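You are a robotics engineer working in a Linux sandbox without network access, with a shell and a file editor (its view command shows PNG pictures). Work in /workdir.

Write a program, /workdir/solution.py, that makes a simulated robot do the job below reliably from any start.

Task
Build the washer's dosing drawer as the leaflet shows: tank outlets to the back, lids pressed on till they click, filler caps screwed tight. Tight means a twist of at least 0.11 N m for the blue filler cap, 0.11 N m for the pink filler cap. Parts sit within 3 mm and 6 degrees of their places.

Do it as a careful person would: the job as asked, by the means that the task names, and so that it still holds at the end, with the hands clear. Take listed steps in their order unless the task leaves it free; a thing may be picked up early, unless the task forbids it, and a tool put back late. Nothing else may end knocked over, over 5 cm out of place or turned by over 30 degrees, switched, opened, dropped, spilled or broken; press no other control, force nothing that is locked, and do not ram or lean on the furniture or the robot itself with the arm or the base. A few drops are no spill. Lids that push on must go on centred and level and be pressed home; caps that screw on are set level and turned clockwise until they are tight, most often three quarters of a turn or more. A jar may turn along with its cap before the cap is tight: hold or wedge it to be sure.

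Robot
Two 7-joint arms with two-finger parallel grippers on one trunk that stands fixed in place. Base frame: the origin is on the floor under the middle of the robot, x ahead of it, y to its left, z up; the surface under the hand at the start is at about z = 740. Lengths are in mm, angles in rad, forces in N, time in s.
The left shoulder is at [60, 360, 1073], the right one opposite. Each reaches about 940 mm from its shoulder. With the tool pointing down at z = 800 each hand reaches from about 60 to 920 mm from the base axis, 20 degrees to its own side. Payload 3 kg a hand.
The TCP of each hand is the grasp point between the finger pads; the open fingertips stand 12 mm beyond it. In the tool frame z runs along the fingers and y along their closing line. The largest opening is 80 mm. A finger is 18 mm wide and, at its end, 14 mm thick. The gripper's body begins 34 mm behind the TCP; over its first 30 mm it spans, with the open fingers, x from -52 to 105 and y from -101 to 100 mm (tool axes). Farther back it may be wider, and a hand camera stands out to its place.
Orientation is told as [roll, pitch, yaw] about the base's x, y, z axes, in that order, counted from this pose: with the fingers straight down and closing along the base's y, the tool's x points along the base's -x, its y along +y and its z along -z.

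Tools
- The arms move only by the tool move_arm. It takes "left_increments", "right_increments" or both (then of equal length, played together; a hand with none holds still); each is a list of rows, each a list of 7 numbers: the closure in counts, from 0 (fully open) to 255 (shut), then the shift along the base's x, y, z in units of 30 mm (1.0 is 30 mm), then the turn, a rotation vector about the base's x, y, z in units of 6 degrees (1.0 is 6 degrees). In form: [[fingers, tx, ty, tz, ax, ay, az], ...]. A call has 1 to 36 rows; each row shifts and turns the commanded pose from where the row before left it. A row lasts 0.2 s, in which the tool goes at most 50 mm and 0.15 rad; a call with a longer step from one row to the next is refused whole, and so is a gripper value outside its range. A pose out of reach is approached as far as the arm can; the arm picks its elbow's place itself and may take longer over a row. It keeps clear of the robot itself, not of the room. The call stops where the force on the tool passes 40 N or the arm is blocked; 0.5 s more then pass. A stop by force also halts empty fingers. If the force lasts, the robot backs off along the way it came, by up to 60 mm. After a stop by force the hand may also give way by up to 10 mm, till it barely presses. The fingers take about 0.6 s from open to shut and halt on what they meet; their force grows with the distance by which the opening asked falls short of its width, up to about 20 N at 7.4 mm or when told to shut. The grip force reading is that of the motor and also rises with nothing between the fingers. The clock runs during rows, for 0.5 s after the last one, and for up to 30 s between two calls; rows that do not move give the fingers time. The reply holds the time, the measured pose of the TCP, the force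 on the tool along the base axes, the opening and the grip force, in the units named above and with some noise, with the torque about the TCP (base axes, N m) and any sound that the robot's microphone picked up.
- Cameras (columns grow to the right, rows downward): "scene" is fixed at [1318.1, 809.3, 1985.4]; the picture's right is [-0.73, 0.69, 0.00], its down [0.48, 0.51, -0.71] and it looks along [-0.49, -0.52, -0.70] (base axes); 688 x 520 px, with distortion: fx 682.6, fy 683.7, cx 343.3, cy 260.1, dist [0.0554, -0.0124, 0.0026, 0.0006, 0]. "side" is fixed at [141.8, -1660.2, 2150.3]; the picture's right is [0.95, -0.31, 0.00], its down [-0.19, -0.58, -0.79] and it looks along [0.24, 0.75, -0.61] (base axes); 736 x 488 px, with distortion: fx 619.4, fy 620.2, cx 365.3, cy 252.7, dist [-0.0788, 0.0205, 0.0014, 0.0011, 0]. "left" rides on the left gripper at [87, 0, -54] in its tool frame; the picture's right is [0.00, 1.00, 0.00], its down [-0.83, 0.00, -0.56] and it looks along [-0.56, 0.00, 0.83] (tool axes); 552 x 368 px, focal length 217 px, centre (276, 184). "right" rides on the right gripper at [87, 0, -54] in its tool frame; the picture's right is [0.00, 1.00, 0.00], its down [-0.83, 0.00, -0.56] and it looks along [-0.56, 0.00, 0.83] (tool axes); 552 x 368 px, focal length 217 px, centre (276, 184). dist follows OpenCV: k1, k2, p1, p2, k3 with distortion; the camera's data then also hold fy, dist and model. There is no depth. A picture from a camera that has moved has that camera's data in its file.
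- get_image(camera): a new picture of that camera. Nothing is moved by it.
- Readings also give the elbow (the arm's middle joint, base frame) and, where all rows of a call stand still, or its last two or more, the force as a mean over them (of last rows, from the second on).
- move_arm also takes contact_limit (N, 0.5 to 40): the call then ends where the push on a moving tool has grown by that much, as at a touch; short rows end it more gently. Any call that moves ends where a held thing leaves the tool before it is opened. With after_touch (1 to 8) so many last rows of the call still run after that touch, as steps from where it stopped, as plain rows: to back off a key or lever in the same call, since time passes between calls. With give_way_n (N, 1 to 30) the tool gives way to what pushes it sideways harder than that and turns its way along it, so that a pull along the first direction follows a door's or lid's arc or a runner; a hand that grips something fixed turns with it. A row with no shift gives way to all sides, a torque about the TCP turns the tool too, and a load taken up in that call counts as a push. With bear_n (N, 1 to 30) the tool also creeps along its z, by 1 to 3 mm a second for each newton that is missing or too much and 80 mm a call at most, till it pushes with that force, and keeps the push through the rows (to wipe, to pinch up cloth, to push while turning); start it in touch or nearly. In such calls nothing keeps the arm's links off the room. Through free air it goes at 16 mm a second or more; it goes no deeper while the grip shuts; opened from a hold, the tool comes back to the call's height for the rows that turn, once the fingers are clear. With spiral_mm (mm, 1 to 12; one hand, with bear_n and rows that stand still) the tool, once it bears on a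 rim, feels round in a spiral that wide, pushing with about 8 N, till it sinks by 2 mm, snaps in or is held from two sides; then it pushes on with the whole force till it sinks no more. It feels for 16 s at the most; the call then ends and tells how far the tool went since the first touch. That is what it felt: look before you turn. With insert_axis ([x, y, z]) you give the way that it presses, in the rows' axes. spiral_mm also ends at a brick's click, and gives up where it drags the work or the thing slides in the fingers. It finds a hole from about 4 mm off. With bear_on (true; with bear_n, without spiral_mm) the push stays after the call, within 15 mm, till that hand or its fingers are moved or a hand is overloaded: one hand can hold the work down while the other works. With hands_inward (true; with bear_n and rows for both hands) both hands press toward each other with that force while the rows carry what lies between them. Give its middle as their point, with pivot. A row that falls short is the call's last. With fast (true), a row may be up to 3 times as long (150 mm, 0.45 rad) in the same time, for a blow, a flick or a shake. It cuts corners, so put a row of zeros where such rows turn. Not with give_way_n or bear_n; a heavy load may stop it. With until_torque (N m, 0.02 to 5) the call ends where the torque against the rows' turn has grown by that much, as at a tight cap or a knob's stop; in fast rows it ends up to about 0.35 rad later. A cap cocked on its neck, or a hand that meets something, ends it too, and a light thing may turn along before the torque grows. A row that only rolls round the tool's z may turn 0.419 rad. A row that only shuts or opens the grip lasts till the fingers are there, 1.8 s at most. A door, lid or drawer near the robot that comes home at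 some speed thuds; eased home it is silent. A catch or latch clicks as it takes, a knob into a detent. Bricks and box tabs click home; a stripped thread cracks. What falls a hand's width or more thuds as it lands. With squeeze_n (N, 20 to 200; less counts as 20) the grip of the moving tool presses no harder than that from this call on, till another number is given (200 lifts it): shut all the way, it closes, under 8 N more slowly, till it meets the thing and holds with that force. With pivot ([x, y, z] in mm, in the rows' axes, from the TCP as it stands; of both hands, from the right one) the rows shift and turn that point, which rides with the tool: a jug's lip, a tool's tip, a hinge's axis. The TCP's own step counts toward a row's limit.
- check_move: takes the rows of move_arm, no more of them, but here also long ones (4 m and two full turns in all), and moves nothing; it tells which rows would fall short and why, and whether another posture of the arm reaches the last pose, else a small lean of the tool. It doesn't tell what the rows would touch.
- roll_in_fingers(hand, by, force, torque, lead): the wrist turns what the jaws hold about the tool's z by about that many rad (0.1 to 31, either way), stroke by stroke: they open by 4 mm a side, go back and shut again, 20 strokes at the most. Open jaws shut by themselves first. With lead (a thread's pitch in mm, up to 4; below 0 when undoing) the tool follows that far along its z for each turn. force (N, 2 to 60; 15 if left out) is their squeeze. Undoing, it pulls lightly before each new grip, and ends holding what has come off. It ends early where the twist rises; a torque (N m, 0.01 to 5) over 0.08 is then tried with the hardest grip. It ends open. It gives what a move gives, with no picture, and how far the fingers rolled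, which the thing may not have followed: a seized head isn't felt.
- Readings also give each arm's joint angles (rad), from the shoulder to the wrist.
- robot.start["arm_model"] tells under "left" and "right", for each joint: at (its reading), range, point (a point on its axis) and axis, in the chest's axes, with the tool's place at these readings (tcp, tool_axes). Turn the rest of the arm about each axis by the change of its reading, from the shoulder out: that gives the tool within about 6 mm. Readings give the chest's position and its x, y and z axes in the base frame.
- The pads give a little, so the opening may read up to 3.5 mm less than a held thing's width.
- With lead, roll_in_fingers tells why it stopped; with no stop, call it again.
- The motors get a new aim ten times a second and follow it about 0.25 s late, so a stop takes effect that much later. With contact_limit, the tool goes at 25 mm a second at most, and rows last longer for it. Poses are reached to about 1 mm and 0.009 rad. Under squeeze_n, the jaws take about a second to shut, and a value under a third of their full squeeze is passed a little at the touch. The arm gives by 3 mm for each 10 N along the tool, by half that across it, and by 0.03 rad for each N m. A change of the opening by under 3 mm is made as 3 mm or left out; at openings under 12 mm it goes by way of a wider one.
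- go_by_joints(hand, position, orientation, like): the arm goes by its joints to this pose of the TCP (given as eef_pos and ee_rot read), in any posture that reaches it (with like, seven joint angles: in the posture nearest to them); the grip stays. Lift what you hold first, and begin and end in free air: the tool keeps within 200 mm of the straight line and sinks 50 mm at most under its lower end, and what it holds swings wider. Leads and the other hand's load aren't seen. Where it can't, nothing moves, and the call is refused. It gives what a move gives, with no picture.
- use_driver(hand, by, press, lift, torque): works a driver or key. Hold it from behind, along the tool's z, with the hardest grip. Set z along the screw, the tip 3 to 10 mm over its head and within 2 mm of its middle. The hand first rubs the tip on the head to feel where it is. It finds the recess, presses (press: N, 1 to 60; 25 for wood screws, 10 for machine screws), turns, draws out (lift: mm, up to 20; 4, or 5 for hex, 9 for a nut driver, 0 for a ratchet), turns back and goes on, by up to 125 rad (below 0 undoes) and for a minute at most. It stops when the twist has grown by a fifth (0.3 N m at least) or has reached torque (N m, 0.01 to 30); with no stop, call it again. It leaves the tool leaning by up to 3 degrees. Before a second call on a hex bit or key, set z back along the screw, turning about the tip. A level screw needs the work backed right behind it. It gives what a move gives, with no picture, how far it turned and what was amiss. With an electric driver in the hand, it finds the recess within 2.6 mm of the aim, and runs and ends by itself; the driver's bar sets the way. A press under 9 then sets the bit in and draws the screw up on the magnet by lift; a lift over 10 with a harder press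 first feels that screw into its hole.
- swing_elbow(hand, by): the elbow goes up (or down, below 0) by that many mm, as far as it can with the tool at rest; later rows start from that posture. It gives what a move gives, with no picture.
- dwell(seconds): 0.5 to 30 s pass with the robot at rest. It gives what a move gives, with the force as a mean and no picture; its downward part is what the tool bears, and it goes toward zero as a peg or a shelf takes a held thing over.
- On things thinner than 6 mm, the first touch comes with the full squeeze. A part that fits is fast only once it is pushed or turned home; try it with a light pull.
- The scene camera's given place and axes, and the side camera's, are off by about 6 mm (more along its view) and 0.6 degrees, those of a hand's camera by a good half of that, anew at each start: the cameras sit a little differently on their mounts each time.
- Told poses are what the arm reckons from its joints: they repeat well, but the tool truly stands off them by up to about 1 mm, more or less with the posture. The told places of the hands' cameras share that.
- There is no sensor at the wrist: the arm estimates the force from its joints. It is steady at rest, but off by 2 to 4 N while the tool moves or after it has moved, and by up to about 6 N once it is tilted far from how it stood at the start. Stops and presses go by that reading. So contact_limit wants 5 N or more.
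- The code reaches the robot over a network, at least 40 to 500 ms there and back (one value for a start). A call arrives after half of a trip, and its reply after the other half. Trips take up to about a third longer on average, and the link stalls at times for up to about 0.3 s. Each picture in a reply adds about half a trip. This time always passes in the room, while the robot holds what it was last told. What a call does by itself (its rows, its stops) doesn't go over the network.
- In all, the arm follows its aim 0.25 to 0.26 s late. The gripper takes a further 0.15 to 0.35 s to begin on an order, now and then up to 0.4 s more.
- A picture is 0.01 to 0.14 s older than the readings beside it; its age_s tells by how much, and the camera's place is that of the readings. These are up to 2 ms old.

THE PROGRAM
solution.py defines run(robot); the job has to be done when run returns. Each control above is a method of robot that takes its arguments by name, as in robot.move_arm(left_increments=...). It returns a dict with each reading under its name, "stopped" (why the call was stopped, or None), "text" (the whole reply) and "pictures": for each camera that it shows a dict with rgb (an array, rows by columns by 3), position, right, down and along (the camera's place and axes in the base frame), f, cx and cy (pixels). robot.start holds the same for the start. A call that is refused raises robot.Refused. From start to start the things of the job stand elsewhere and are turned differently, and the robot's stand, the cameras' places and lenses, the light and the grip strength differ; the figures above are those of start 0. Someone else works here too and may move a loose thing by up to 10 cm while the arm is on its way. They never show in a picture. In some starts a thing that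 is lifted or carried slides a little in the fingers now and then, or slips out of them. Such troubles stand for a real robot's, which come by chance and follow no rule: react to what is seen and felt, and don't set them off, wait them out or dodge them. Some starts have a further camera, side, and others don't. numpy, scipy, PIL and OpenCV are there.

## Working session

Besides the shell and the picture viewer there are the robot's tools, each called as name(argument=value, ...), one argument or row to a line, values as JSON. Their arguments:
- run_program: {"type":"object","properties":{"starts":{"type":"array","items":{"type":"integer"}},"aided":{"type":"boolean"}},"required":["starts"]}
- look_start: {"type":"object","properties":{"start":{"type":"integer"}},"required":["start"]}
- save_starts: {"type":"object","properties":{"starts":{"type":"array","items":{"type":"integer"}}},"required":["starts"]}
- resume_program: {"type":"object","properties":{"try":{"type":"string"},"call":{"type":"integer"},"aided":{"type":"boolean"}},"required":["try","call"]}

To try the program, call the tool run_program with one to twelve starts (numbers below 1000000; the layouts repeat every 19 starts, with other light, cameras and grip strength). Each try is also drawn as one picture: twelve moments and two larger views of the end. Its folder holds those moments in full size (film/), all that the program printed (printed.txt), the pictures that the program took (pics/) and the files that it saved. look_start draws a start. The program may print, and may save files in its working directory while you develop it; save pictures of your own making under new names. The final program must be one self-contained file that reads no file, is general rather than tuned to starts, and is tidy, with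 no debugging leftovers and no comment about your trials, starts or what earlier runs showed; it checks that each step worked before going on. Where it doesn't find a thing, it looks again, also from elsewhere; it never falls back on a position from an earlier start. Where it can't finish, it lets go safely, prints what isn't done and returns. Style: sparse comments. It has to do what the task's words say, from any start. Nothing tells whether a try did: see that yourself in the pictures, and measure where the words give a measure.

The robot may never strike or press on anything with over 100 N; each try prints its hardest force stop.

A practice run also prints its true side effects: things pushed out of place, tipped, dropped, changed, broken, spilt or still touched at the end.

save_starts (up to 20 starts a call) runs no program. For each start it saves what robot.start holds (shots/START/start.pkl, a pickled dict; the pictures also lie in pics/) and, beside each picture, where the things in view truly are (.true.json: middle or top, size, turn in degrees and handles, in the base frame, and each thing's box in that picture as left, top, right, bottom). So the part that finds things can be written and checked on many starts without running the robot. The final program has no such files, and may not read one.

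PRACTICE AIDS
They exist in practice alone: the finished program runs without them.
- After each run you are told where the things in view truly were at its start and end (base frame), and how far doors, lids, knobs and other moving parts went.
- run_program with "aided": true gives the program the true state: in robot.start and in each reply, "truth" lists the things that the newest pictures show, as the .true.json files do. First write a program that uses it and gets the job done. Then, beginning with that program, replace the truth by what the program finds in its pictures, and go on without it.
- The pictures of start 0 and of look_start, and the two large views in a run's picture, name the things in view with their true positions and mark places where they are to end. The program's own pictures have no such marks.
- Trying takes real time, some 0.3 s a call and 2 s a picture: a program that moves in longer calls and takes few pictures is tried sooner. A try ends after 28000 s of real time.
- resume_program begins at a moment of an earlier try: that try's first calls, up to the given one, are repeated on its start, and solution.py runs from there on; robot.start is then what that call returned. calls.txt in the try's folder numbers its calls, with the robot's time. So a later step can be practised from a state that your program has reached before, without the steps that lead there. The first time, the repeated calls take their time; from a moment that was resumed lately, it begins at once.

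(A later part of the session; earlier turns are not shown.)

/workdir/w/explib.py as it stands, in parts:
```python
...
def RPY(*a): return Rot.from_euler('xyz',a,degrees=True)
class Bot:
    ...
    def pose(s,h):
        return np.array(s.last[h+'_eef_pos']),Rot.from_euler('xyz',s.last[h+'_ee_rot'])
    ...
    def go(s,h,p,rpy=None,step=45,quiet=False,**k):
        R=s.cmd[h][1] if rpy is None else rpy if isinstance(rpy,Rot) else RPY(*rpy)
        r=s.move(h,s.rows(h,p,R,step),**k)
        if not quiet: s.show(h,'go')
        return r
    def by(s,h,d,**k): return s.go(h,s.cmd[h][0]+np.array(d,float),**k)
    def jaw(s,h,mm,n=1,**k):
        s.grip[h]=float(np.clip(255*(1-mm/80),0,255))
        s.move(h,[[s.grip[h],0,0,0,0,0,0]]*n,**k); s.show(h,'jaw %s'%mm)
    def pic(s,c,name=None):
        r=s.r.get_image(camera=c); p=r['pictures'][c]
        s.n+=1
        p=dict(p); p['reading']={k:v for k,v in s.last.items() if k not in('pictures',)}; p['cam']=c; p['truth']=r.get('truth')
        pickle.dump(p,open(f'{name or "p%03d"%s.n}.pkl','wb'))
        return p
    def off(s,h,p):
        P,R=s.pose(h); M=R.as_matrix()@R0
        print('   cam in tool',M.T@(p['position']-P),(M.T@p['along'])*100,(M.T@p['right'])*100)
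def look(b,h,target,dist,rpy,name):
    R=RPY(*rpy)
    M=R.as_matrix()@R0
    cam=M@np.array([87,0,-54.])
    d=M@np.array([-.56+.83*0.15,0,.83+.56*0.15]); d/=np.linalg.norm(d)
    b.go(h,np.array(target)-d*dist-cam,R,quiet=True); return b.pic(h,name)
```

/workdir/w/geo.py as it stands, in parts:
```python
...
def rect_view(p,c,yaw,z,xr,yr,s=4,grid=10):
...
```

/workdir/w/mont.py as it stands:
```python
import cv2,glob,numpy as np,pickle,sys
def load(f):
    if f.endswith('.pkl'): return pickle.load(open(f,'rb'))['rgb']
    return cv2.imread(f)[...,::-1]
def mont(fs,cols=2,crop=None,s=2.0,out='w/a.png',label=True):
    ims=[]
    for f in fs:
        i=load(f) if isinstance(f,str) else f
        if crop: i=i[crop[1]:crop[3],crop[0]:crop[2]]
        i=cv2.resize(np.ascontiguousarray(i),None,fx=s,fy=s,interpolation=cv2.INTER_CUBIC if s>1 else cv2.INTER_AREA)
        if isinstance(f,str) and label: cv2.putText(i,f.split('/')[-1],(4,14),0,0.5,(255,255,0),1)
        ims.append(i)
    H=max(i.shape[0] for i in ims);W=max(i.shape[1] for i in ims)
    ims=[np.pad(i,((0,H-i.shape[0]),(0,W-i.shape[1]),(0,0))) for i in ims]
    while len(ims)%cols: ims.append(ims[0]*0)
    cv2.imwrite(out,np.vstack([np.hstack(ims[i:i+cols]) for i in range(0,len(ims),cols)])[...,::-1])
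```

```bash
cd /workdir; head -c 3000 runs/006_start0/printed.txt
```

```text
[{'name': 'drawer tub', 'centre': [644.0, -12.0, 758.0], 'size': [184.0, 151.0, 36.0], 'yaw': 37.0, 'tilt': 0, 'foot_top_z': [740.0, 776.0]}, {'name': 'blue tank', 'centre': [573.0, 196.0, 774.0], 'size': [54.0, 145.0, 60.0], 'yaw': -92.0, 'tilt': 0, 'foot_top_z': [744.0, 804.0]}, {'name': 'filter t
   cam in tool [ 86.7   0.3 -52.5] [-56.19   0.22  82.72] [  0.15 100.    -0.17]
go l [ 519.3  399.6 1049.8] err [-0.7 -0.4 -0.2] [-0.17 -0.11 -0.11] F [0.3, -0.6, 0.2] T [0.28, -0.04, -0.15] o 80.0 0.2 t 1.8 
go r [640.1 -49.2 900.6] err [0.1 0.8 0.6] [ 0.18  0.19 -0.  ] F [-1.9, 0.1, 0.4] T [-0.1, -0.3, -0.01] o 80.0 0.0 t 4.3 
   cam in tool [ 87.     0.33 -52.13] [-56.28   0.08  82.67] [  0.01 100.    -0.08]
go r [640.1 -49.5 900.7] err [0.1 0.5 0.7] [ 0.12  0.17 -0.12] F [-1.9, 0.1, 0.4] T [-0.09, -0.31, -0.02] o 80.0 0.1 t 5.5 
   cam in tool [ 86.93   0.29 -52.23] [-56.3    0.26  82.65] [  0.18 100.    -0.19]
go r [640.1 -49.5 900.7] err [0.1 0.5 0.7] [ 0.12  0.17 -0.12] F [-1.9, 0.1, 0.4] T [-0.1, -0.32, 0.01] o 80.0 0.0 t 6.6 
   cam in tool [ 86.93   0.29 -52.23] [-56.29   0.25  82.65] [  0.17 100.    -0.19]
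go r [640.1 -49.5 900.7] err [0.1 0.5 0.7] [ 0.12  0.17 -0.12] F [-1.9, 0.1, 0.4] T [-0.1, -0.3, 0.0] o 80.0 0.0 t 7.8 
   cam in tool [ 86.93   0.29 -52.23] [-56.3    0.26  82.65] [  0.17 100.    -0.19]
go r [640.1 -49.5 900.7] err [-0.2  0.5  0.7] [ 0.12  0.17 -0.12] F [-1.8, 0.1, 0.4] T [-0.1, -0.31, -0.02] o 80.0 0.1 t 9.0 
go r [640.8 -49.9 900.7] err [0.2 0.1 0.7] [ 0.18  0.19 -0.  ] F [-1.9, 0.2, 0.6] T [-0.08, -0.24, 0.01] o 80.0 0.0 t 9.9 
go r [640.8 -50.  900.5] err [-0.1  0.   0.5] [ 0.18  0.19 -0.12] F [-2.0, 0.3, 0.6] T [-0.09, -0.23, 0.01] o 80.0 0.1 t 10.9 
go r [640.8 -50.  900.6] err [0.2 0.  0.6] [ 0.18  0.19 -0.12] F [-2.0, 0.3, 0.6] T [-0.09, -0.24, 0.02] o 80.0 0.0 t 11.8 
go r [640.8 -50.  900.6] err [0.5 0.  0.6] [ 0.18  0.19 -0.12] F [-2.0, 0.3, 0.6] T [-0.1, -0.25, 0.02] o 80.0 0.1 t 12.7 
go r [639.9 -49.4 900.7] err [-0.4  0.1  0.7] [ 0.18  0.19 -0.12] F [-1.8, -0.4, -0.2] T [0.06, -0.23, 0.08] o 80.0 0.2 t 13.6 
go r [639.9 -49.4 900.8] err [-0.4  0.6  0.8] [ 0.18  0.19 -0.12] F [-1.8, -0.4, -0.2] T [0.05, -0.23, 0.07] o 80.0 0.1 t 14.5 
go r [639.9 -49.6 899.8] err [-0.4  0.4  0.3] [ 0.18  0.19 -0.12] F [-1.8, -0.3, 1.0] T [0.1, -0.19, 0.12] o 80.0 0.0 t 15.4 
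go r [640.  -49.4 900.5] err [-0.3  0.6  0.5] [ 0.18  0.19 -0.12] F [-1.1, -0.1, 0.5] T [0.05, -0.09, 0.02] o 80.0 0.1 t 16.2 
go r [640.2 -49.4 880.6] err [-0.1  0.6  0.6] [ 0.18  0.19 -0.12] F [-0.8, 0.5, 1.3] T [-0.18, 0.02, 0.19] o 80.0 0.1 t 17.2 
go r [640.  -49.6 900.5] err [-0.3  0.4  0.5] [ 0.18  0.19 -0.12] F [-1.1, -0.1, 0.5] T [0.1, -0.04, 0.09] o 80.0 0.1 t 18.1 
go r [640.3 -29.6 900.1] err [0.  0.4 0.1] [ 0.18  0.19 -0.12] F [1.9, -2.1, 1.2] T [0.1, -0.1, 0.07] o 80.0 0.0 t 19.1 
go r [639.9 -49.7 900.4] err [-0.4  0.3  0.4] [ 0.27  0.1  -0.  ] F [-0.9, -0.2, 2.0] T [-0.12, 0.04, 0.13] o 80.0 0.0 t 20.0 
   cam in tool [ 86.5    0.03 -52
```

```bash
cd /workdir; python3 -c "
import sys; sys.path.insert(0,'w')
from mont import *; from geo import *
d='runs/005_start0/'
P={n:L(d+n+'.pkl') for n in ['tank-2','tank88','tank178','small-2','small88','lid88','lid178','front-2','front-92','front-182']}
def px(n,u,v):
    i=['tank-2','tank88','tank178','small-2','small88','lid88','lid178','front-2','front-92'].index(n)
    return ray(P[n],(u-648*(i%3))/1.85+100,(v-481*(i//3))/1.85)
def loc(X,c,yaw):
    a=np.radians(yaw); X=X-np.array(c); return np.round([X[0]*np.cos(a)+X[1]*np.sin(a),-X[0]*np.sin(a)+X[1]*np.cos(a),X[2]],1)
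T=((579,-232,744),-92)
print('rod top',loc(tri([px('tank-2',331,103),px('tank88',1096,247),px('tank178',1623,345)]),*T))
print('socket top',loc(tri([px('tank-2',327,284),px('tank88',899,218),px('tank178',1625,133)]),*T))
print('corner',loc(tri([px('tank-2',256,397),px('tank88',760,159),px('tank178',1749,13)]),*T))
print('corner',loc(tri([px('tank88',1246,168),px('tank178',1692,426)]),*T))
def pf(u,v): return ray(P['front-182'],(u-962)/2.6+90,(v-676)/2.6)
F=((700,270,744),-92)
print('hook top',loc(tri([pf(1659,923),px('front-92',1654,1287)]),*F),loc(tri([pf(1606,923),px('front-92',1654,1311)]),*F))
a=[rect_view(P[n],(700,270),-92,z,(-105,105),(-45,45)) for n,z in [('front-182',814),('front-2',814),('front-92',814),('front-182',790)]]
a+=[rect_view(P[n],(579,-232),-182,z,(-105,105),(-45,45)) for n,z in [('tank88',804),('tank178',777)]]
a+=[rect_view(P['small88'],(590,-393),-2,760,(-105,105),(-30,60)),rect_view(P['lid178'],(632,-335),-1,757,(-105,105),(-45,45))]
mont(a,2,None,1,'w/a.png')
"
```

```text
rod top [ -1.1 -39.1  51.9]
socket top [-0.8 28.6 23.2]
corner [26.4 57.  61.7]
corner [ 26.2 -69.3  64.8]
hook top [69.3 16.7  5.4] [45.6 19.6 52.2]
```

View /workdir/w/a.png

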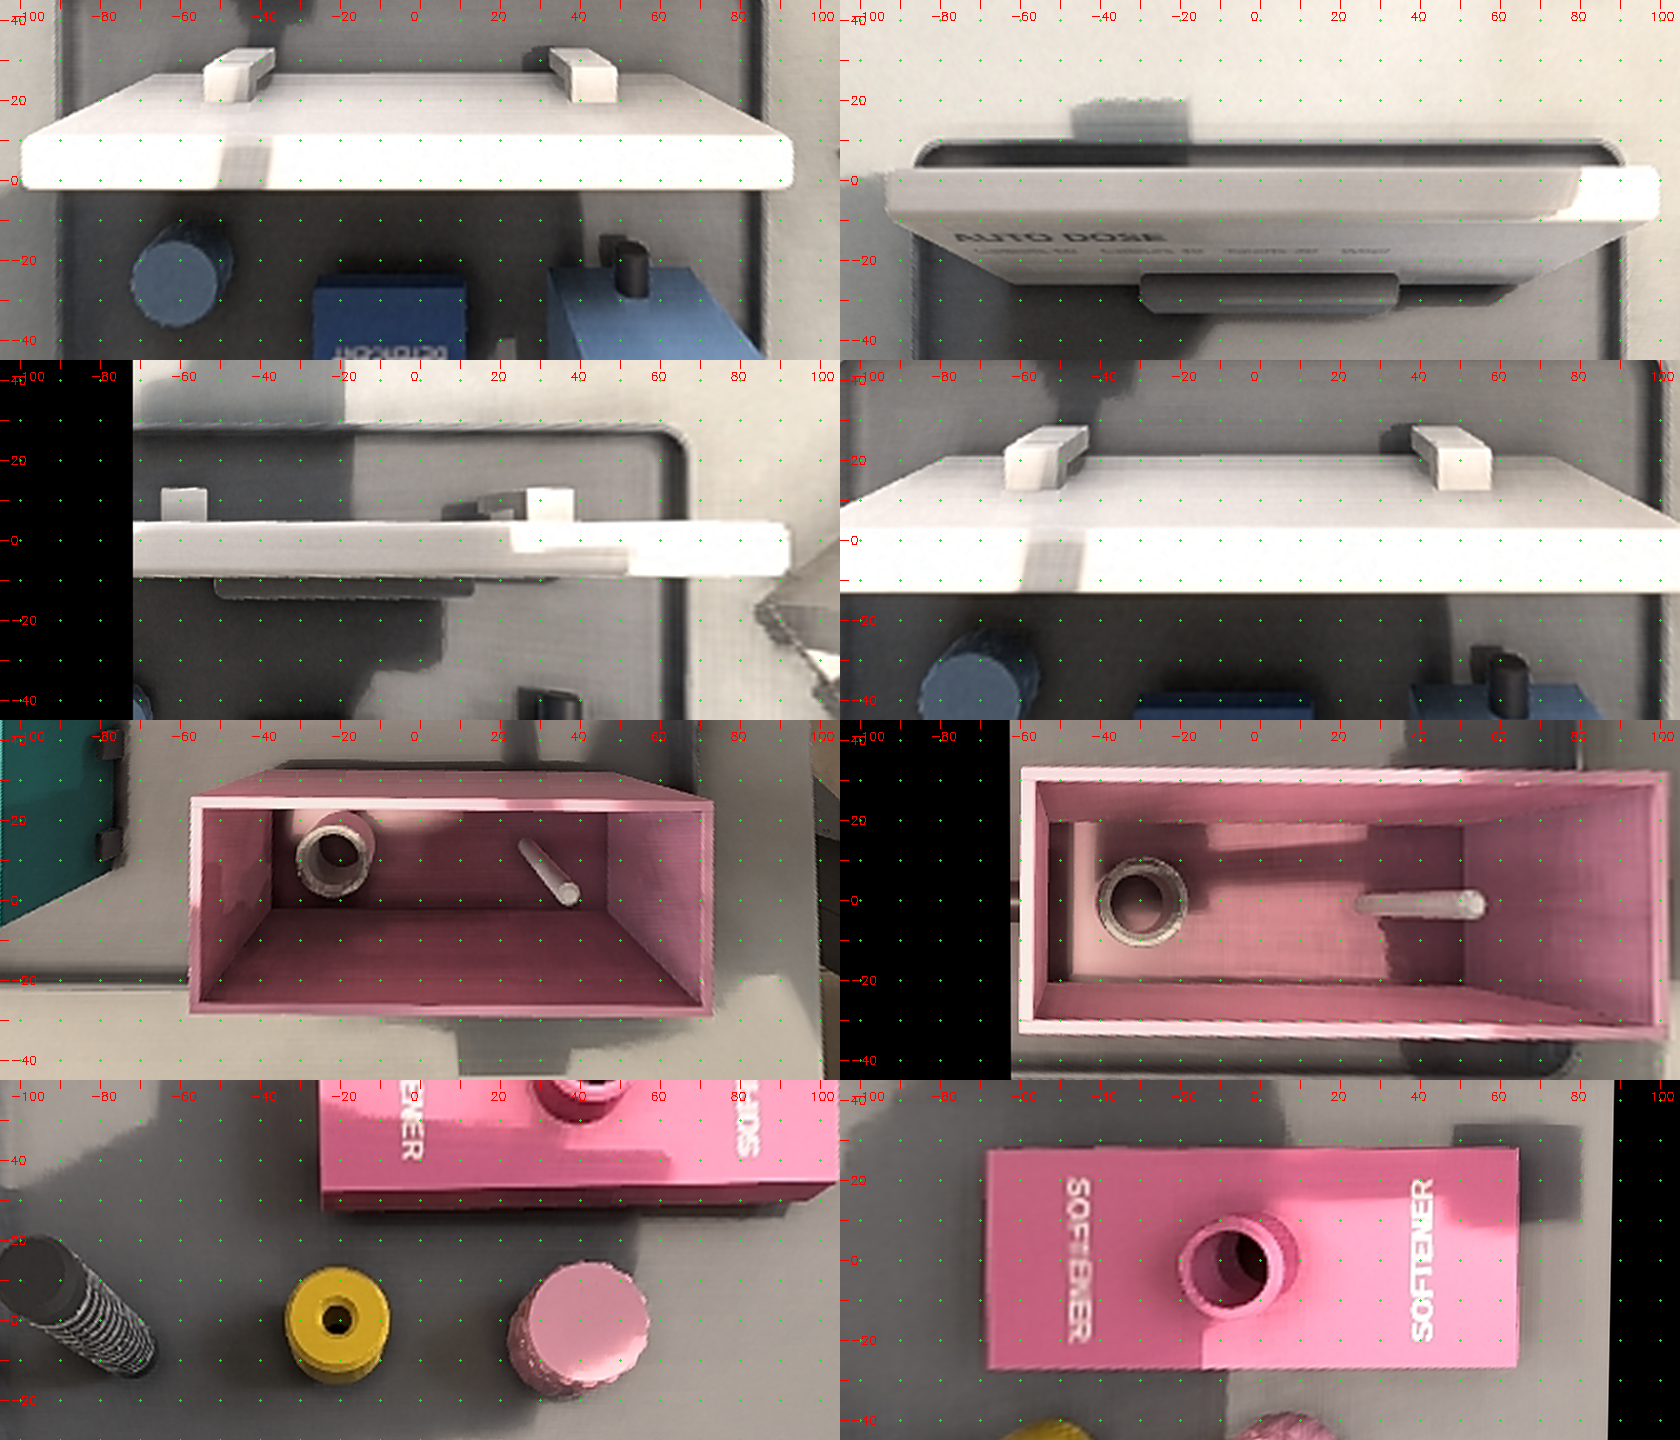

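```bash
cd /workdir; cat w/explib.py > solution.py; cat >> solution.py <<'E'
def run(robot):
    b=Bot(robot); h='right'
    b.go('left',[450,450,1050],quiet=True)
    k=0
    def ring(h,name,c,yaws,dists,back):
        for yaw in yaws:
            for d,bk in zip(dists,back):
                a=np.radians(yaw)
                look(b,h,np.array(c)-bk*np.array([np.cos(a),np.sin(a),0]),d,(0,0,yaw),f'{name}_{yaw}_{bk}')
    ring(h,'tub',[644,-12,765],(-53,-10,37,80,127,170),(165,135),(-15,45))
    ring(h,'tank',[579,-232,790],(178,133,88,43,-2,-47),(130,110),(-20,30))
    ring(h,'small',[570,-393,755],(-47,-2,43,88,133,178),(130,115),(-20,40))
    ring(h,'flap',[680,-290,765],(178,133,88,43,-2,-47),(140,125),(-20,40))
    b.go('right',[450,-450,1050],(0,0,0),quiet=True)
    h='left'
    ring(h,'front',[700,270,790],(43,-2,-47,-92,-137,-182),(170,120),(-20,50))
    ring(h,'btank',[573,240,790],(-182,-92,-2,60),(150,120),(-20,30))
    ring(h,'ltub',[644,-12,765],(37,-53,-143),(165,135),(-15,45))
E
```

```text
(no output)
```

run_program(
  starts=[0],
)

```text
start 0: the program ran to its end; ended at 142 s after 150 calls; force stops 0; side effects: none; picture: runs/007_start0/film.png
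truly, at the start (base frame, mm): drawer tub middle [644.0, -12.0, 758.0], turned 37.0 degrees; blue tank middle [573.0, 196.0, 774.0], turned -92.0 degrees; filter tube middle [518.0, 364.0, 768.0], turned -92.0 degrees; level float middle [575.0, 358.0, 752.0], turned -92.0 degrees; pink tank middle [579.0, -232.0, 774.0], turned -92.0 degrees; filter tube middle [513.0, -395.0, 768.0], turned -92.0 degrees; level float middle [570.0, -393.0, 752.0], turned -92.0 degrees; gel flap middle [697.0, -254.0, 768.0], turned -92.0 degrees; drawer front middle [700.0, 270.0, 779.0], turned -92.0 degrees; blue tank lid middle [568.0, 282.0, 755.0], turned -92.0 degrees; blue filler cap middle [638.0, 356.0, 751.0], turned -92.0 degrees; pink tank lid middle [632.0, -335.0, 755.0], turned 89.0 degrees; pink filler cap middle [633.0, -396.0, 751.0], turned -92.0 degrees; softener parts tray middle [611.0, -311.0, 748.0], turned -92.0 degrees; detergent parts tray middle [610.0, 273.0, 746.0], turned -92.0 degrees
truly, at the end (base frame, mm): drawer tub middle [644.0, -12.0, 758.0], turned 37.0 degrees; blue tank middle [573.0, 196.0, 774.0], turned -92.0 degrees; filter tube middle [518.0, 364.0, 768.0], turned -92.0 degrees; level float middle [575.0, 358.0, 752.0], turned -92.0 degrees; pink tank middle [579.0, -232.0, 774.0], turned -92.0 degrees; filter tube middle [513.0, -395.0, 768.0], turned -92.0 degrees; level float middle [570.0, -393.0, 752.0], turned -92.0 degrees; gel flap middle [697.0, -254.0, 768.0], turned -92.0 degrees; drawer front middle [700.0, 270.0, 779.0], turned -92.0 degrees; blue tank lid middle [568.0, 282.0, 755.0], turned -92.0 degrees; blue filler cap middle [638.0, 356.0, 751.0], turned -92.0 degrees; pink tank lid middle [632.0, -335.0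, 755.0], turned 89.0 degrees; pink filler cap middle [633.0, -396.0, 751.0], turned -92.0 degrees; detergent parts tray middle [610.0, 273.0, 746.0], turned -92.0 degrees; drawer leaflet middle [965.0, -5.0, 873.0], turned -77.0 degrees; softener parts tray middle [611.0, -311.0, 748.0], turned -92.0 degrees
```

```bash
cd /workdir; cat > w/vis0.py <<'E'
import numpy as np, cv2, pickle
from scipy.spatial.transform import Rotation as Rot
np.set_printoptions(suppress=True,precision=2,linewidth=200)
def frame(p=(0,0,0),yaw=0.0,R=None):
    T=np.eye(4); T[:3,3]=p
    T[:3,:3]=Rot.from_rotvec([0,0,yaw]).as_matrix() if R is None else R
    return T
def twist(x): return frame(x[:3],R=Rot.from_rotvec(x[3:]).as_matrix())
def apply(T,P): return P@T[:3,:3].T+T[:3,3]
inv=np.linalg.inv
class Shape:
    def __init__(s,boxes=(),drums=(),marks=(),like=None,gap=2.5):
        s.boxes=np.array(boxes,float).reshape(-1,3,2); s.boxes.sort(axis=2)
        s.drums=np.array(drums,float).reshape(-1,6)
        lines=[]
        for b in s.boxes:
            for a in range(3):
                u,v=(a+1)%3,(a+2)%3
                for i in b[u]:
                    for j in b[v]:
                        e=np.zeros((2,3)); e[:,a]=b[a]; e[:,u]=i; e[:,v]=j; lines.append(e)
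        nb=len(lines)
        for x0,x1,y0,y1,z in marks:
            c=np.array([[x0,y0,z],[x1,y0,z],[x1,y1,z],[x0,y1,z]],float)
            lines+=[c[[i,(i+1)%4]] for i in range(4)]
        rings=[(x,y,q,z) for x,y,r,z0,z1,hole in s.drums for q in (r,hole) if q>0 for z in (z0,z1)]
        s.counts=like.counts if like else [max(1,int(np.linalg.norm(e[1]-e[0])/gap)) for e in lines]+[max(12,int(6.3*r[2]/gap*1.5)) for r in rings]
        P,T,B=[],[],[]
        for i,(e,n) in enumerate(zip(lines,s.counts)):
            d=e[1]-e[0]; P.append(e[0]+np.outer((np.arange(n)+.5)/n,d)); T.append(np.tile(d/np.linalg.norm(d),(n,1))); B+=[i<nb]*n
        for (x,y,r,z),n in zip(rings,s.counts[len(lines):]):
            a=np.arange(n)*2*np.pi/n
            P.append(np.c_[x+r*np.cos(a),y+r*np.sin(a),z+0*a]); T.append(np.c_[-np.sin(a),np.cos(a),0*a]); B+=[False]*n
        P,T,B=np.vstack(P),np.vstack(T),np.array(B)
        if like: s.keep=like.keep
        else:
            u,v=np.roll(T,1,1),np.roll(T,2,1)
            n=sum(s.inside(P+.2*(i*u+j*v)).astype(int) for i in(-1,1) for j in(-1,1))
            s.keep=~B|(n%2==1)
        s.P,s.T=P[s.keep],T[s.keep]
    def inside(s,P):
        return ((P[:,None]>s.boxes[:,:,0])&(P[:,None]<s.boxes[:,:,1])).all(2).any(1)
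    def edges(s,eye):
        P,T=[s.P],[s.T]
        for x,y,r,z0,z1,_ in s.drums:
            d=eye[:2]-(x,y); a=np.arctan2(d[1],d[0]); w=np.arccos(min(1,r/np.linalg.norm(d)))
            z=z0+(z1-z0)*(np.arange(8)+.5)/8
            for q in (a-w,a+w):
                P.append(np.c_[x+r*np.cos(q)+0*z,y+r*np.sin(q)+0*z,z]); T.append(np.tile([0,0,1.],(8,1)))
        return np.vstack(P),np.vstack(T)
    def hides(s,P,eye,shrink=.15):
        D=eye-P; D=np.where(np.abs(D)<1e-9,1e-9,D); hit=np.zeros(len(P),bool)
        if len(s.boxes):
            a=(s.boxes[:,:,0]+shrink-P[:,None])/D[:,None]; b=(s.boxes[:,:,1]-shrink-P[:,None])/D[:,None]
            t0=np.minimum(a,b).max(2).clip(0); t1=np.maximum(a,b).min(2).clip(None,1)
            hit|=(t0<t1).any(1)
        for x,y,r,z0,z1,hole in s.drums:
            a=(z0+shrink-P[:,2])/D[:,2]; b=(z1-shrink-P[:,2])/D[:,2]
            t0=np.minimum(a,b).clip(0); t1=np.maximum(a,b).clip(None,1)
            Q=P[:,:2]-(x,y); E=D[:,:2]
            tm=np.clip(-(Q*E).sum(1)/(E*E).sum(1),t0,t1)
            rad=lambda t:np.linalg.norm(Q+E*t[:,None],axis=1)
            hit|=(t0<t1)&(rad(tm)<r-shrink)&(np.maximum(rad(t0),rad(t1))>(hole+shrink if hole>0 else -1))
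        return hit
class View:
    def __init__(s,p):
        U,_,V=np.linalg.svd(np.column_stack([p['right'],p['down'],p['along']]))
        s.told=frame(p['position'],R=U@V); s.pose=s.told
        s.f=p['f']; s.c=np.array([p['cx'],p['cy']])-.5; s.rgb=p['rgb']; s.p=p
        im=s.rgb.astype(np.float32)
        s.gx=cv2.Sobel(im,-1,1,0)/8; s.gy=cv2.Sobel(im,-1,0,1)/8
        s.free=np.ones(im.shape[:2],bool); s.free[235:]=False
    def pix(s,C): return C[:,:2]/C[:,2:]*s.f+s.c
    def seen(s,shape,T,others=()):
        M=inv(s.pose)@T; eye=inv(M)[:3,3]
        P,D=shape.edges(eye); C=apply(M,P); uv=s.pix(C)
        ok=(C[:,2]>20)&(uv>3).all(1)&(uv[:,0]<s.free.shape[1]-4)&(uv[:,1]<s.free.shape[0]-4)
        i=np.flatnonzero(ok); q=uv[i].astype(int); i=i[s.free[q[:,1],q[:,0]]]
        i=i[~shape.hides(P[i],eye)]
        for o,To in others:
            N=inv(To); i=i[~o.hides(apply(N@T,P[i]),apply(N,s.pose[:3,3]),-1)]
        t=s.pix(apply(M,P[i]+.1*D[i]))-uv[i]; l=np.linalg.norm(t,axis=1)
        k=l>.1*.3*s.f/C[i,2]; i=i[k]; t=t[k]/l[k,None]
        return i,uv[i],np.c_[-t[:,1],t[:,0]]
    def search(s,uv,n,reach):
        d=np.arange(-reach-.5,reach+.6,.5,dtype=np.float32)
        X=(uv[:,None]+d[None,:,None]*n[:,None]).astype(np.float32)
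        gx=cv2.remap(s.gx,X,None,cv2.INTER_CUBIC); gy=cv2.remap(s.gy,X,None,cv2.INTER_CUBIC)
        g=np.linalg.norm(gx*n[:,0,None,None]+gy*n[:,1,None,None],axis=2)
        g=np.maximum(g-.5*np.linalg.norm(gy*n[:,0,None,None]-gx*n[:,1,None,None],axis=2),0)
        a,b,c=g[:,:-2],g[:,1:-1],g[:,2:]
        peak=(b>=a)&(b>c)
        return d[1:-1]+.25*(c-a)/np.maximum(2*b-a-c,1e-6),np.where(peak,b*b/(b*b+64),0)
    def draw(s,items,k=3):
        im=cv2.resize(s.rgb,None,fx=k,fy=k,interpolation=cv2.INTER_CUBIC)
        for sh,T in items:
            i,uv,n=s.seen(sh,T,[o for o in items if o[1] is not T])
            for u in (uv+.5)*k-.5: cv2.circle(im,(int(round(u[0])),int(round(u[1]))),1,(0,255,0),-1)
        return im
E
cat > w/geofit.py <<'E'
import sys,glob,json,os; sys.path.insert(0,'w')
from vis0 import *; from mont import mont
from scipy.optimize import least_squares
def both(*b): return [q for x in b for q in (x,(-x[0],-x[1])+tuple(x[2:]))]
def tub(g,like=None):
    W,D,H,t=92,g['D'],36,g['t']; F=g['floor']
    return Shape([(-W,W,-D,D,0,F),(-W+t,W-t,-D,-D+t,F,H),(-g['n0'],g['n0'],D-t,D,F,H)]+both((W-t,W,-D,D,F,H),(g['d0'],g['d1'],-D+t,D-t,F,H),(g['n1'],W-t,D-t,D,F,H),
      (g['rx'],g['d0'],g['r0'],g['r1'],F,g['rh']),(g['rx'],g['d0'],g['r2'],g['r3'],F,g['rh']),
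      (g['s0'],g['s1'],g['sy1'],-D,0,g['sh']),(g['s2'],g['s3'],g['sy1'],-D,0,g['sh']),(g['s0'],g['s3'],g['sy0'],g['sy1'],0,g['sh'])),
      [(0,g['py'],g['pr'],F,g['ph'],g['pi'])],both((g['l0'],g['l1'],-g['ly'],g['ly'],F+.1)),like)
def tank(g,like=None):
    W,D,H,t,F=g['W'],g['D'],g['H'],g['t'],g['floor']
    return Shape([(-W,W,-D,D,0,F),(-W+t,W-t,-D,-D+t,F,H),(-W+t,W-t,D-t,D,F,H)]+both((W-t,W,-D,D,F,H)),[(0,g['ry'],g['rr'],F,g['rh'],0),(0,g['sy'],g['sr'],F,g['sh'],g['si'])],(),like)
def lid(g,like=None): return Shape([(-g['W'],g['W'],-g['D'],g['D'],g['z0'],g['z1'])],[(0,0,g['r'],g['z1'],g['h'],g['ri'])],(),like)
def drum(g,like=None): return Shape((),[(0,0,g['r'],0,g['h'],g.get('ri',0))],(),like)
def flap(g,like=None): return Shape([(-g['W'],g['W'],-g['D'],g['D'],0,g['H'])],(),(),like)
def front(g,like=None):
    W,D,H=g['W'],g['D'],g['H']
    return Shape([(-W,W,-D,D,0,H),(-g['hx'],g['hx'],g['hy'],-D,g['h0'],g['h1'])]+both((g['k0'],g['k1'],D,g['ky1'],g['kz1'],g['kz2']),(g['k0'],g['k1'],g['ky0'],g['ky1'],g['kz0'],g['kz1'])),(),(),like)
G=dict(tub=dict(D=69,t=3,floor=3,n0=53,n1=69,d0=30,d1=33,rx=24,r0=-26,r1=-23,r2=-15,r3=-12,rh=31,s0=44,s1=47.5,s2=62.5,s3=66,sy0=-81,sy1=-78,sh=33,py=44,pr=8,ph=20,pi=4,l0=38,l1=84,ly=59),
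 tank=dict(W=27,D=65,H=60,t=2.5,floor=3,ry=-32,rr=3,rh=52,sy=36,sr=12,sh=23,si=9),lid=dict(W=27,D=65,z0=1,z1=13,r=12.5,h=23,ri=9),
 cap=dict(r=15.5,h=14),float=dict(r=12.8,h=16,ri=4.5),tube=dict(r=8,h=48),flap=dict(W=29.5,D=3,H=48),
 front=dict(W=98,D=7,H=70,hx=45,hy=-17,h0=0,h1=12,k0=49,k1=61,ky0=12,ky1=19,kz0=14,kz1=38,kz2=46))
MK=dict(tub=tub,tank=tank,lid=lid,cap=drum,float=drum,tube=drum,flap=flap,front=front)
def put(c,yaw,dy=0): return frame(c,np.radians(yaw))@frame((0,dy,0))
I=[('tub',put((644,-12,740),37,6.5)),('tank',put((579,-232,744),-92,-7.5)),('tank',put((573,196,744),-92,-7.5)),('lid',put((632,-335,744),89)),('lid',put((568,282,744),-92)),
 ('cap',put((633,-396,744),0)),('cap',put((638,356,744),0)),('float',put((570,-393,744),0)),('float',put((575,358,744),0)),('tube',put((513,-395,744),0)),('tube',put((518,364,744),0)),('flap',put((697,-254,744),-92)),('front',put((700,270,744),-92,-1))]
fs=sorted(glob.glob(sys.argv[1]+'/*.pkl')); V=[View(pickle.load(open(f,'rb'))) for f in fs]
mount={'left':np.eye(4),'right':np.eye(4)}; own=[np.eye(4) for v in V]
if os.path.exists('w/geofit.pkl'): G0,I,mount,own=pickle.load(open('w/geofit.pkl','rb')); [G[k].update({a:b for a,b in G0[k].items() if a in G[k]}) for k in G]
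def setposes():
    for v,o in zip(V,own): v.pose=v.told@mount[v.p['cam']]@o
def matches(reach,S):
    out=[]
    for vi,v in enumerate(V):
        for k,(n,T) in enumerate(I):
            if np.linalg.norm(T[:3,3]-v.pose[:3,3])>270: continue
            i,uv,nn=v.seen(S[n],T,[(S[m],U) for m,U in I if U is not T and np.linalg.norm(U[:3,3]-T[:3,3])<200])
            if len(i)<10: continue
            d,w=v.search(uv,nn,reach); sc=w/(1+(d/(reach/2))**2); j=sc.argmax(1); r=np.arange(len(i)); ok=sc[r,j]>.05
            out.append((vi,k,i[ok],(uv+nn*d[r,j,None])[ok],nn[ok],w[r,j][ok]))
    return out
def resid(m,sh,T,pose):
    vi,k,i,q,n,w=m; M=inv(pose)@T
    return ((V[vi].pix(apply(M,sh.edges(inv(M)[:3,3])[0][i]))-q)*n).sum(1)
def step(reach,geo,per):
    setposes(); S={n:MK[n](G[n]) for n in G}; ms=matches(reach,S)
    idx={}; 
    def ix(k): return idx.setdefault(k,len(idx))
    Sd={(n,a):MK[n]({**G[n],a:G[n][a]+.01},S[n]) for n in G for a in G[n]} if geo else {}
    rows=[]; E=np.diag([.01]*3+[1e-4]*3)
    for m in ms:
        vi,k=m[:2]; n,T=I[k]; v=V[vi]; r=resid(m,S[n],T,v.pose); J=[];c=[]
        for a in range(6):
            j=(resid(m,S[n],T,v.pose@twist(E[a]))-r)/.01; J.append(j); c.append(ix(('m',v.p['cam'],a)))
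            if per: J.append(j); c.append(ix(('o',vi,a)))
        for a in (0,1,5): J.append((resid(m,S[n],T@twist(E[a]),v.pose)-r)/.01); c.append(ix(('i',k,a)))
        if geo:
            for a in G[n]: J.append((resid(m,Sd[n,a],T,v.pose)-r)/.01); c.append(ix(('g',n,a)))
        rows.append((r,np.array(J).T,np.array(c),m[5]))
    x=np.zeros(len(idx))
    for it in range(6):
        A=np.eye(len(idx))*.5;b=np.zeros(len(idx))
        for key,i in idx.items():
            if key[0]=='o':
                cur=np.r_[own[key[1]][:3,3],Rot.from_matrix(own[key[1]][:3,:3]).as_rotvec()*100][key[2]]; A[i,i]+=30; b[i]-=30*cur
        for r,J,c,w in rows:
            e=r+J@x[c]; ww=w/(1+(e/(reach/5))**2); A[np.ix_(c,c)]+=J.T@(J*ww[:,None]); b[c]-=J.T@(ww*r)
        x=np.linalg.solve(A,b)
    sc=np.array([1,1,1,.01,.01,.01]); get=lambda *k:np.array([x[idx[k+(a,)]] if k+(a,) in idx else 0 for a in range(6)])*sc
    for h in mount: mount[h]=mount[h]@twist(get('m',h))
    for i in range(len(V)): own[i]=own[i]@twist(get('o',i))
    for k in range(len(I)): I[k]=(I[k][0],I[k][1]@twist(get('i',k)))
    for key,i in idx.items():
        if key[0]=='g': G[key[1]][key[2]]+=x[i]
    print(reach,'med',np.median(np.abs(np.concatenate([r+J@x[c] for r,J,c,w in rows]))).round(3),[np.r_[m[:3,3],np.degrees(Rot.from_matrix(m[:3,:3]).as_rotvec())] for m in mount.values()],flush=True)
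if __name__=='__main__':
    exec(sys.argv[2])
    setposes(); pickle.dump((G,I,mount,own),open('w/geofit.pkl','wb'))
E
```

```text
(no output)
```

```bash
cd /workdir; cat > w/show.txt <<'E'
for n in G: print(n,{a:round(float(b),2) for a,b in G[n].items()})
for n,T in I: print(n,T[:3,3],np.degrees(np.arctan2(T[1,0],T[0,0])).round(2))
O=np.array([np.r_[o[:3,3],np.degrees(Rot.from_matrix(o[:3,:3]).as_rotvec())] for o in own]); print('own std',O.std(0))
setposes(); S={n:MK[n](G[n]) for n in G}; it=[(S[n],T) for n,T in I]
def shw(names,cols=3):
    mont([V[[os.path.basename(f)[:-4] for f in fs].index(n)].draw(it,2)[:480,230:870] for n in names],cols,None,1,'w/a.png')
E
time python3 w/geofit.py runs/007_start0 "
mount['left']=twist(np.array([-3.,-3,0,0,0,0]))*1
mount['left']=np.eye(4)
for r in (10,8,6,4,3): step(r,False,False)
for r in (3,3,2,2): step(r,True,True)
exec(open('w/show.txt').read()); shw(['tub_-53_-15','tub_37_45','tank_88_-20','small_88_40','front_-182_50','front_-2_50'])
"
```

```text
10 med 1.17 [array([ 0.62, -0.12, -0.4 , -0.54,  0.33,  0.06]), array([-0.6 ,  0.03,  0.32,  0.2 ,  0.18, -0.04])]
8 med 0.831 [array([ 1.22,  0.08, -0.32, -0.75,  0.42,  0.01]), array([-0.86, -0.05,  0.49,  0.26,  0.26, -0.04])]
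6 med 0.719 [array([ 1.67,  0.75, -0.1 , -0.66,  0.39, -0.01]), array([-0.91, -0.09,  0.58,  0.29,  0.27, -0.04])]
4 med 0.635 [array([ 2.04,  1.38,  0.16, -0.51,  0.33, -0.03]), array([-0.93, -0.08,  0.66,  0.31,  0.28, -0.04])]
3 med 0.59 [array([ 2.27,  2.02,  0.37, -0.34,  0.27, -0.03]), array([-0.96, -0.05,  0.73,  0.34,  0.3 , -0.04])]
3 med 0.313 [array([ 2.53,  2.34,  0.65, -0.24,  0.22, -0.09]), array([-0.89,  0.11,  0.56,  0.36,  0.24, -0.03])]
3 med 0.247 [array([ 2.64,  2.21,  0.77, -0.25,  0.19, -0.11]), array([-0.9 ,  0.01,  0.61,  0.34,  0.24, -0.04])]
2 med 0.219 [array([ 2.69,  2.16,  0.81, -0.26,  0.17, -0.11]), array([-0.9 , -0.01,  0.62,  0.33,  0.24, -0.04])]
2 med 0.213 [array([ 2.7 ,  2.13,  0.81, -0.27,  0.17, -0.11]), array([-0.89, -0.01,  0.64,  0.33,  0.24, -0.03])]
tub {'D': 69.15, 't': 3.65, 'floor': 5.56, 'n0': 53.0, 'n1': 68.73, 'd0': 29.85, 'd1': 33.29, 'rx': 23.85, 'r0': -26.48, 'r1': -22.35, 'r2': -15.56, 'r3': -11.38, 'rh': 34.11, 's0': 44.78, 's1': 48.43, 's2': 63.23, 's3': 66.88, 'sy0': -80.67, 'sy1': -76.82, 'sh': 34.02, 'py': 41.8, 'pr': 7.97, 'ph': 21.04, 'pi': 3.86, 'l0': 38.71, 'l1': 82.98, 'ly': 57.69}
tank {'W': 26.99, 'D': 65.06, 'H': 59.83, 't': 2.87, 'floor': 3.98, 'ry': -32.08, 'rr': 3.07, 'rh': 50.78, 'sy': 36.09, 'sr': 12.04, 'sh': 23.07, 'si': 8.37}
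lid {'W': 27.0, 'D': 65.09, 'z0': 3.21, 'z1': 13.61, 'r': 11.97, 'h': 22.29, 'ri': 8.94}
cap {'r': 15.99, 'h': 12.35}
float {'r': 13.07, 'h': 14.13, 'ri': 3.64}
tube {'r': 7.87, 'h': 46.36}
flap {'W': 29.49, 'D': 3.03, 'H': 47.94}
front {'W': 97.47, 'D': 6.93, 'H': 67.6, 'hx': 44.83, 'hy': -17.67, 'h0': -3.9, 'h1': 12.63, 'k0': 49.35, 'k1': 63.43, 'ky0': 12.09, 'ky1': 18.17, 'kz0': 11.16, 'kz1': 37.88, 'kz2': 40.25}
tub [640.82  -6.62 740.  ] 36.54
tank [ 571.77 -230.48  744.  ] -92.29
tank [565.74 196.11 744.  ] -91.81
lid [ 631.94 -334.25  744.  ] 89.22
lid [568.46 282.44 744.  ] -91.84
cap [ 632.51 -395.55  744.  ] 0.01
cap [638.11 356.64 744.  ] 0.01
float [ 569.32 -393.    744.  ] 0.0
float [574.84 358.62 744.  ] 0.01
tube [ 511.99 -394.73  744.  ] 0.0
tube [517.74 365.02 744.  ] 0.0
flap [ 696.85 -253.51  744.  ] -92.34
front [700.92 270.07 744.  ] -91.79
own std [0.13 0.18 0.16 0.11 0.08 0.05]
real	0m11.562s
user	0m11.539s
sys	0m0.765s
```

View /workdir/w/a.png

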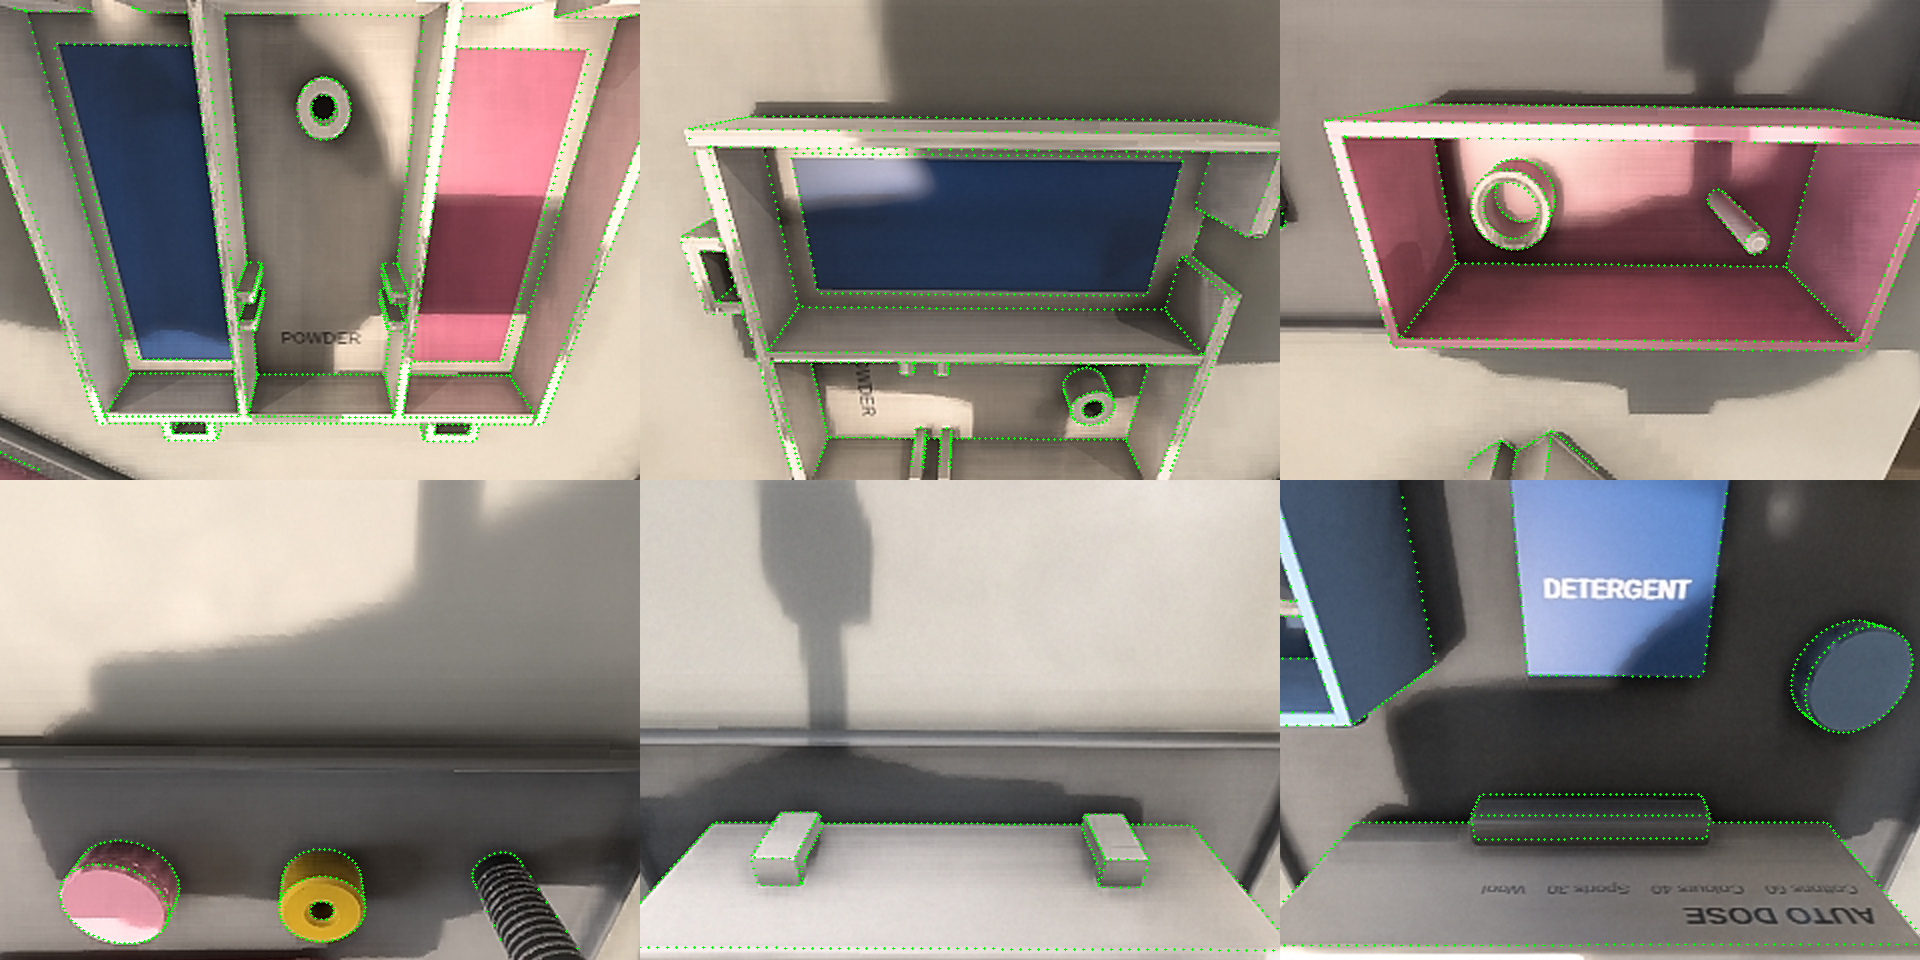

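```bash
cd /workdir; cat w/explib.py > solution.py; cat >> solution.py <<'E'
def side(b,h,name):
    o='left' if h=='right' else 'right'; s=1 if h=='right' else -1
    R=b.cmd[h][1]
    b.go(h,[520,-s*130,1000],quiet=True)
    b.go(o,[520,s*250,1000],(0,0,-90*s),quiet=True)
    Ro=RPY(0,0,-90*s)*RPY(0,-45,0)
    b.go(o,[520,s*60,985],Ro,quiet=True)
    b.pic(o,name+'_side'); b.pic(h,name+'_own')
    b.go(o,[520,s*300,1000],(0,0,-90*s),quiet=True)
def run(robot):
    b=Bot(robot); h='right'
    b.go('left',[520,400,1050],quiet=True)
    a=np.radians(36.54); ex=np.array([np.cos(a),np.sin(a),0]); c=np.array([640.82,-6.62,0.])
    g=c+31.5*ex
    b.go(h,g+[0,0,830],(0,0,126.54),quiet=True)
    b.jaw(h,20)
    b.go(h,g+[0,0,776],step=15)
    b.jaw(h,0)
    b.by(h,[0,0,6],step=3)
    b.go(h,[600,-12-31.5,782],(0,0,0))
    b.by(h,[0,0,-6],step=3)
    b.jaw(h,20)
    b.by(h,[0,0,120])
    b.jaw(h,30)
    # flap
    b.go(h,[696.85,-253.5,850],(0,0,87.66)); b.pic(h)
    b.go(h,[696.85,-253.5,790],step=15); b.jaw(h,0); b.pic(h)
    b.by(h,[0,0,90],step=15)
    side(b,h,'flap')
    b.go(h,[581,-12,860],(0,0,90)); b.pic(h)
    b.go(h,[581,-12,827],step=15); b.pic(h)
    b.go(h,[581,-12,786],step=4,contact_limit=8); b.pic(h)
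    b.jaw(h,16); b.by(h,[0,0,90]); b.jaw(h,76); b.pic(h)
    # tank
    b.go(h,[571.77,-230.48,870],(0,0,-2.29)); b.pic(h)
    b.go(h,[571.77,-230.48,795],step=15); b.jaw(h,0); b.pic(h)
    b.by(h,[0,0,90],step=15)
    side(b,h,'tank')
    b.go(h,[600,-73,860],(0,0,0)); b.pic(h)
    b.go(h,[600,-73,832],step=15); b.pic(h)
    b.go(h,[600,-73,790],step=4,contact_limit=8); b.pic(h)
    b.jaw(h,66); b.by(h,[0,0,90]); b.jaw(h,45); b.pic(h)
E
```

```text
(no output)
```

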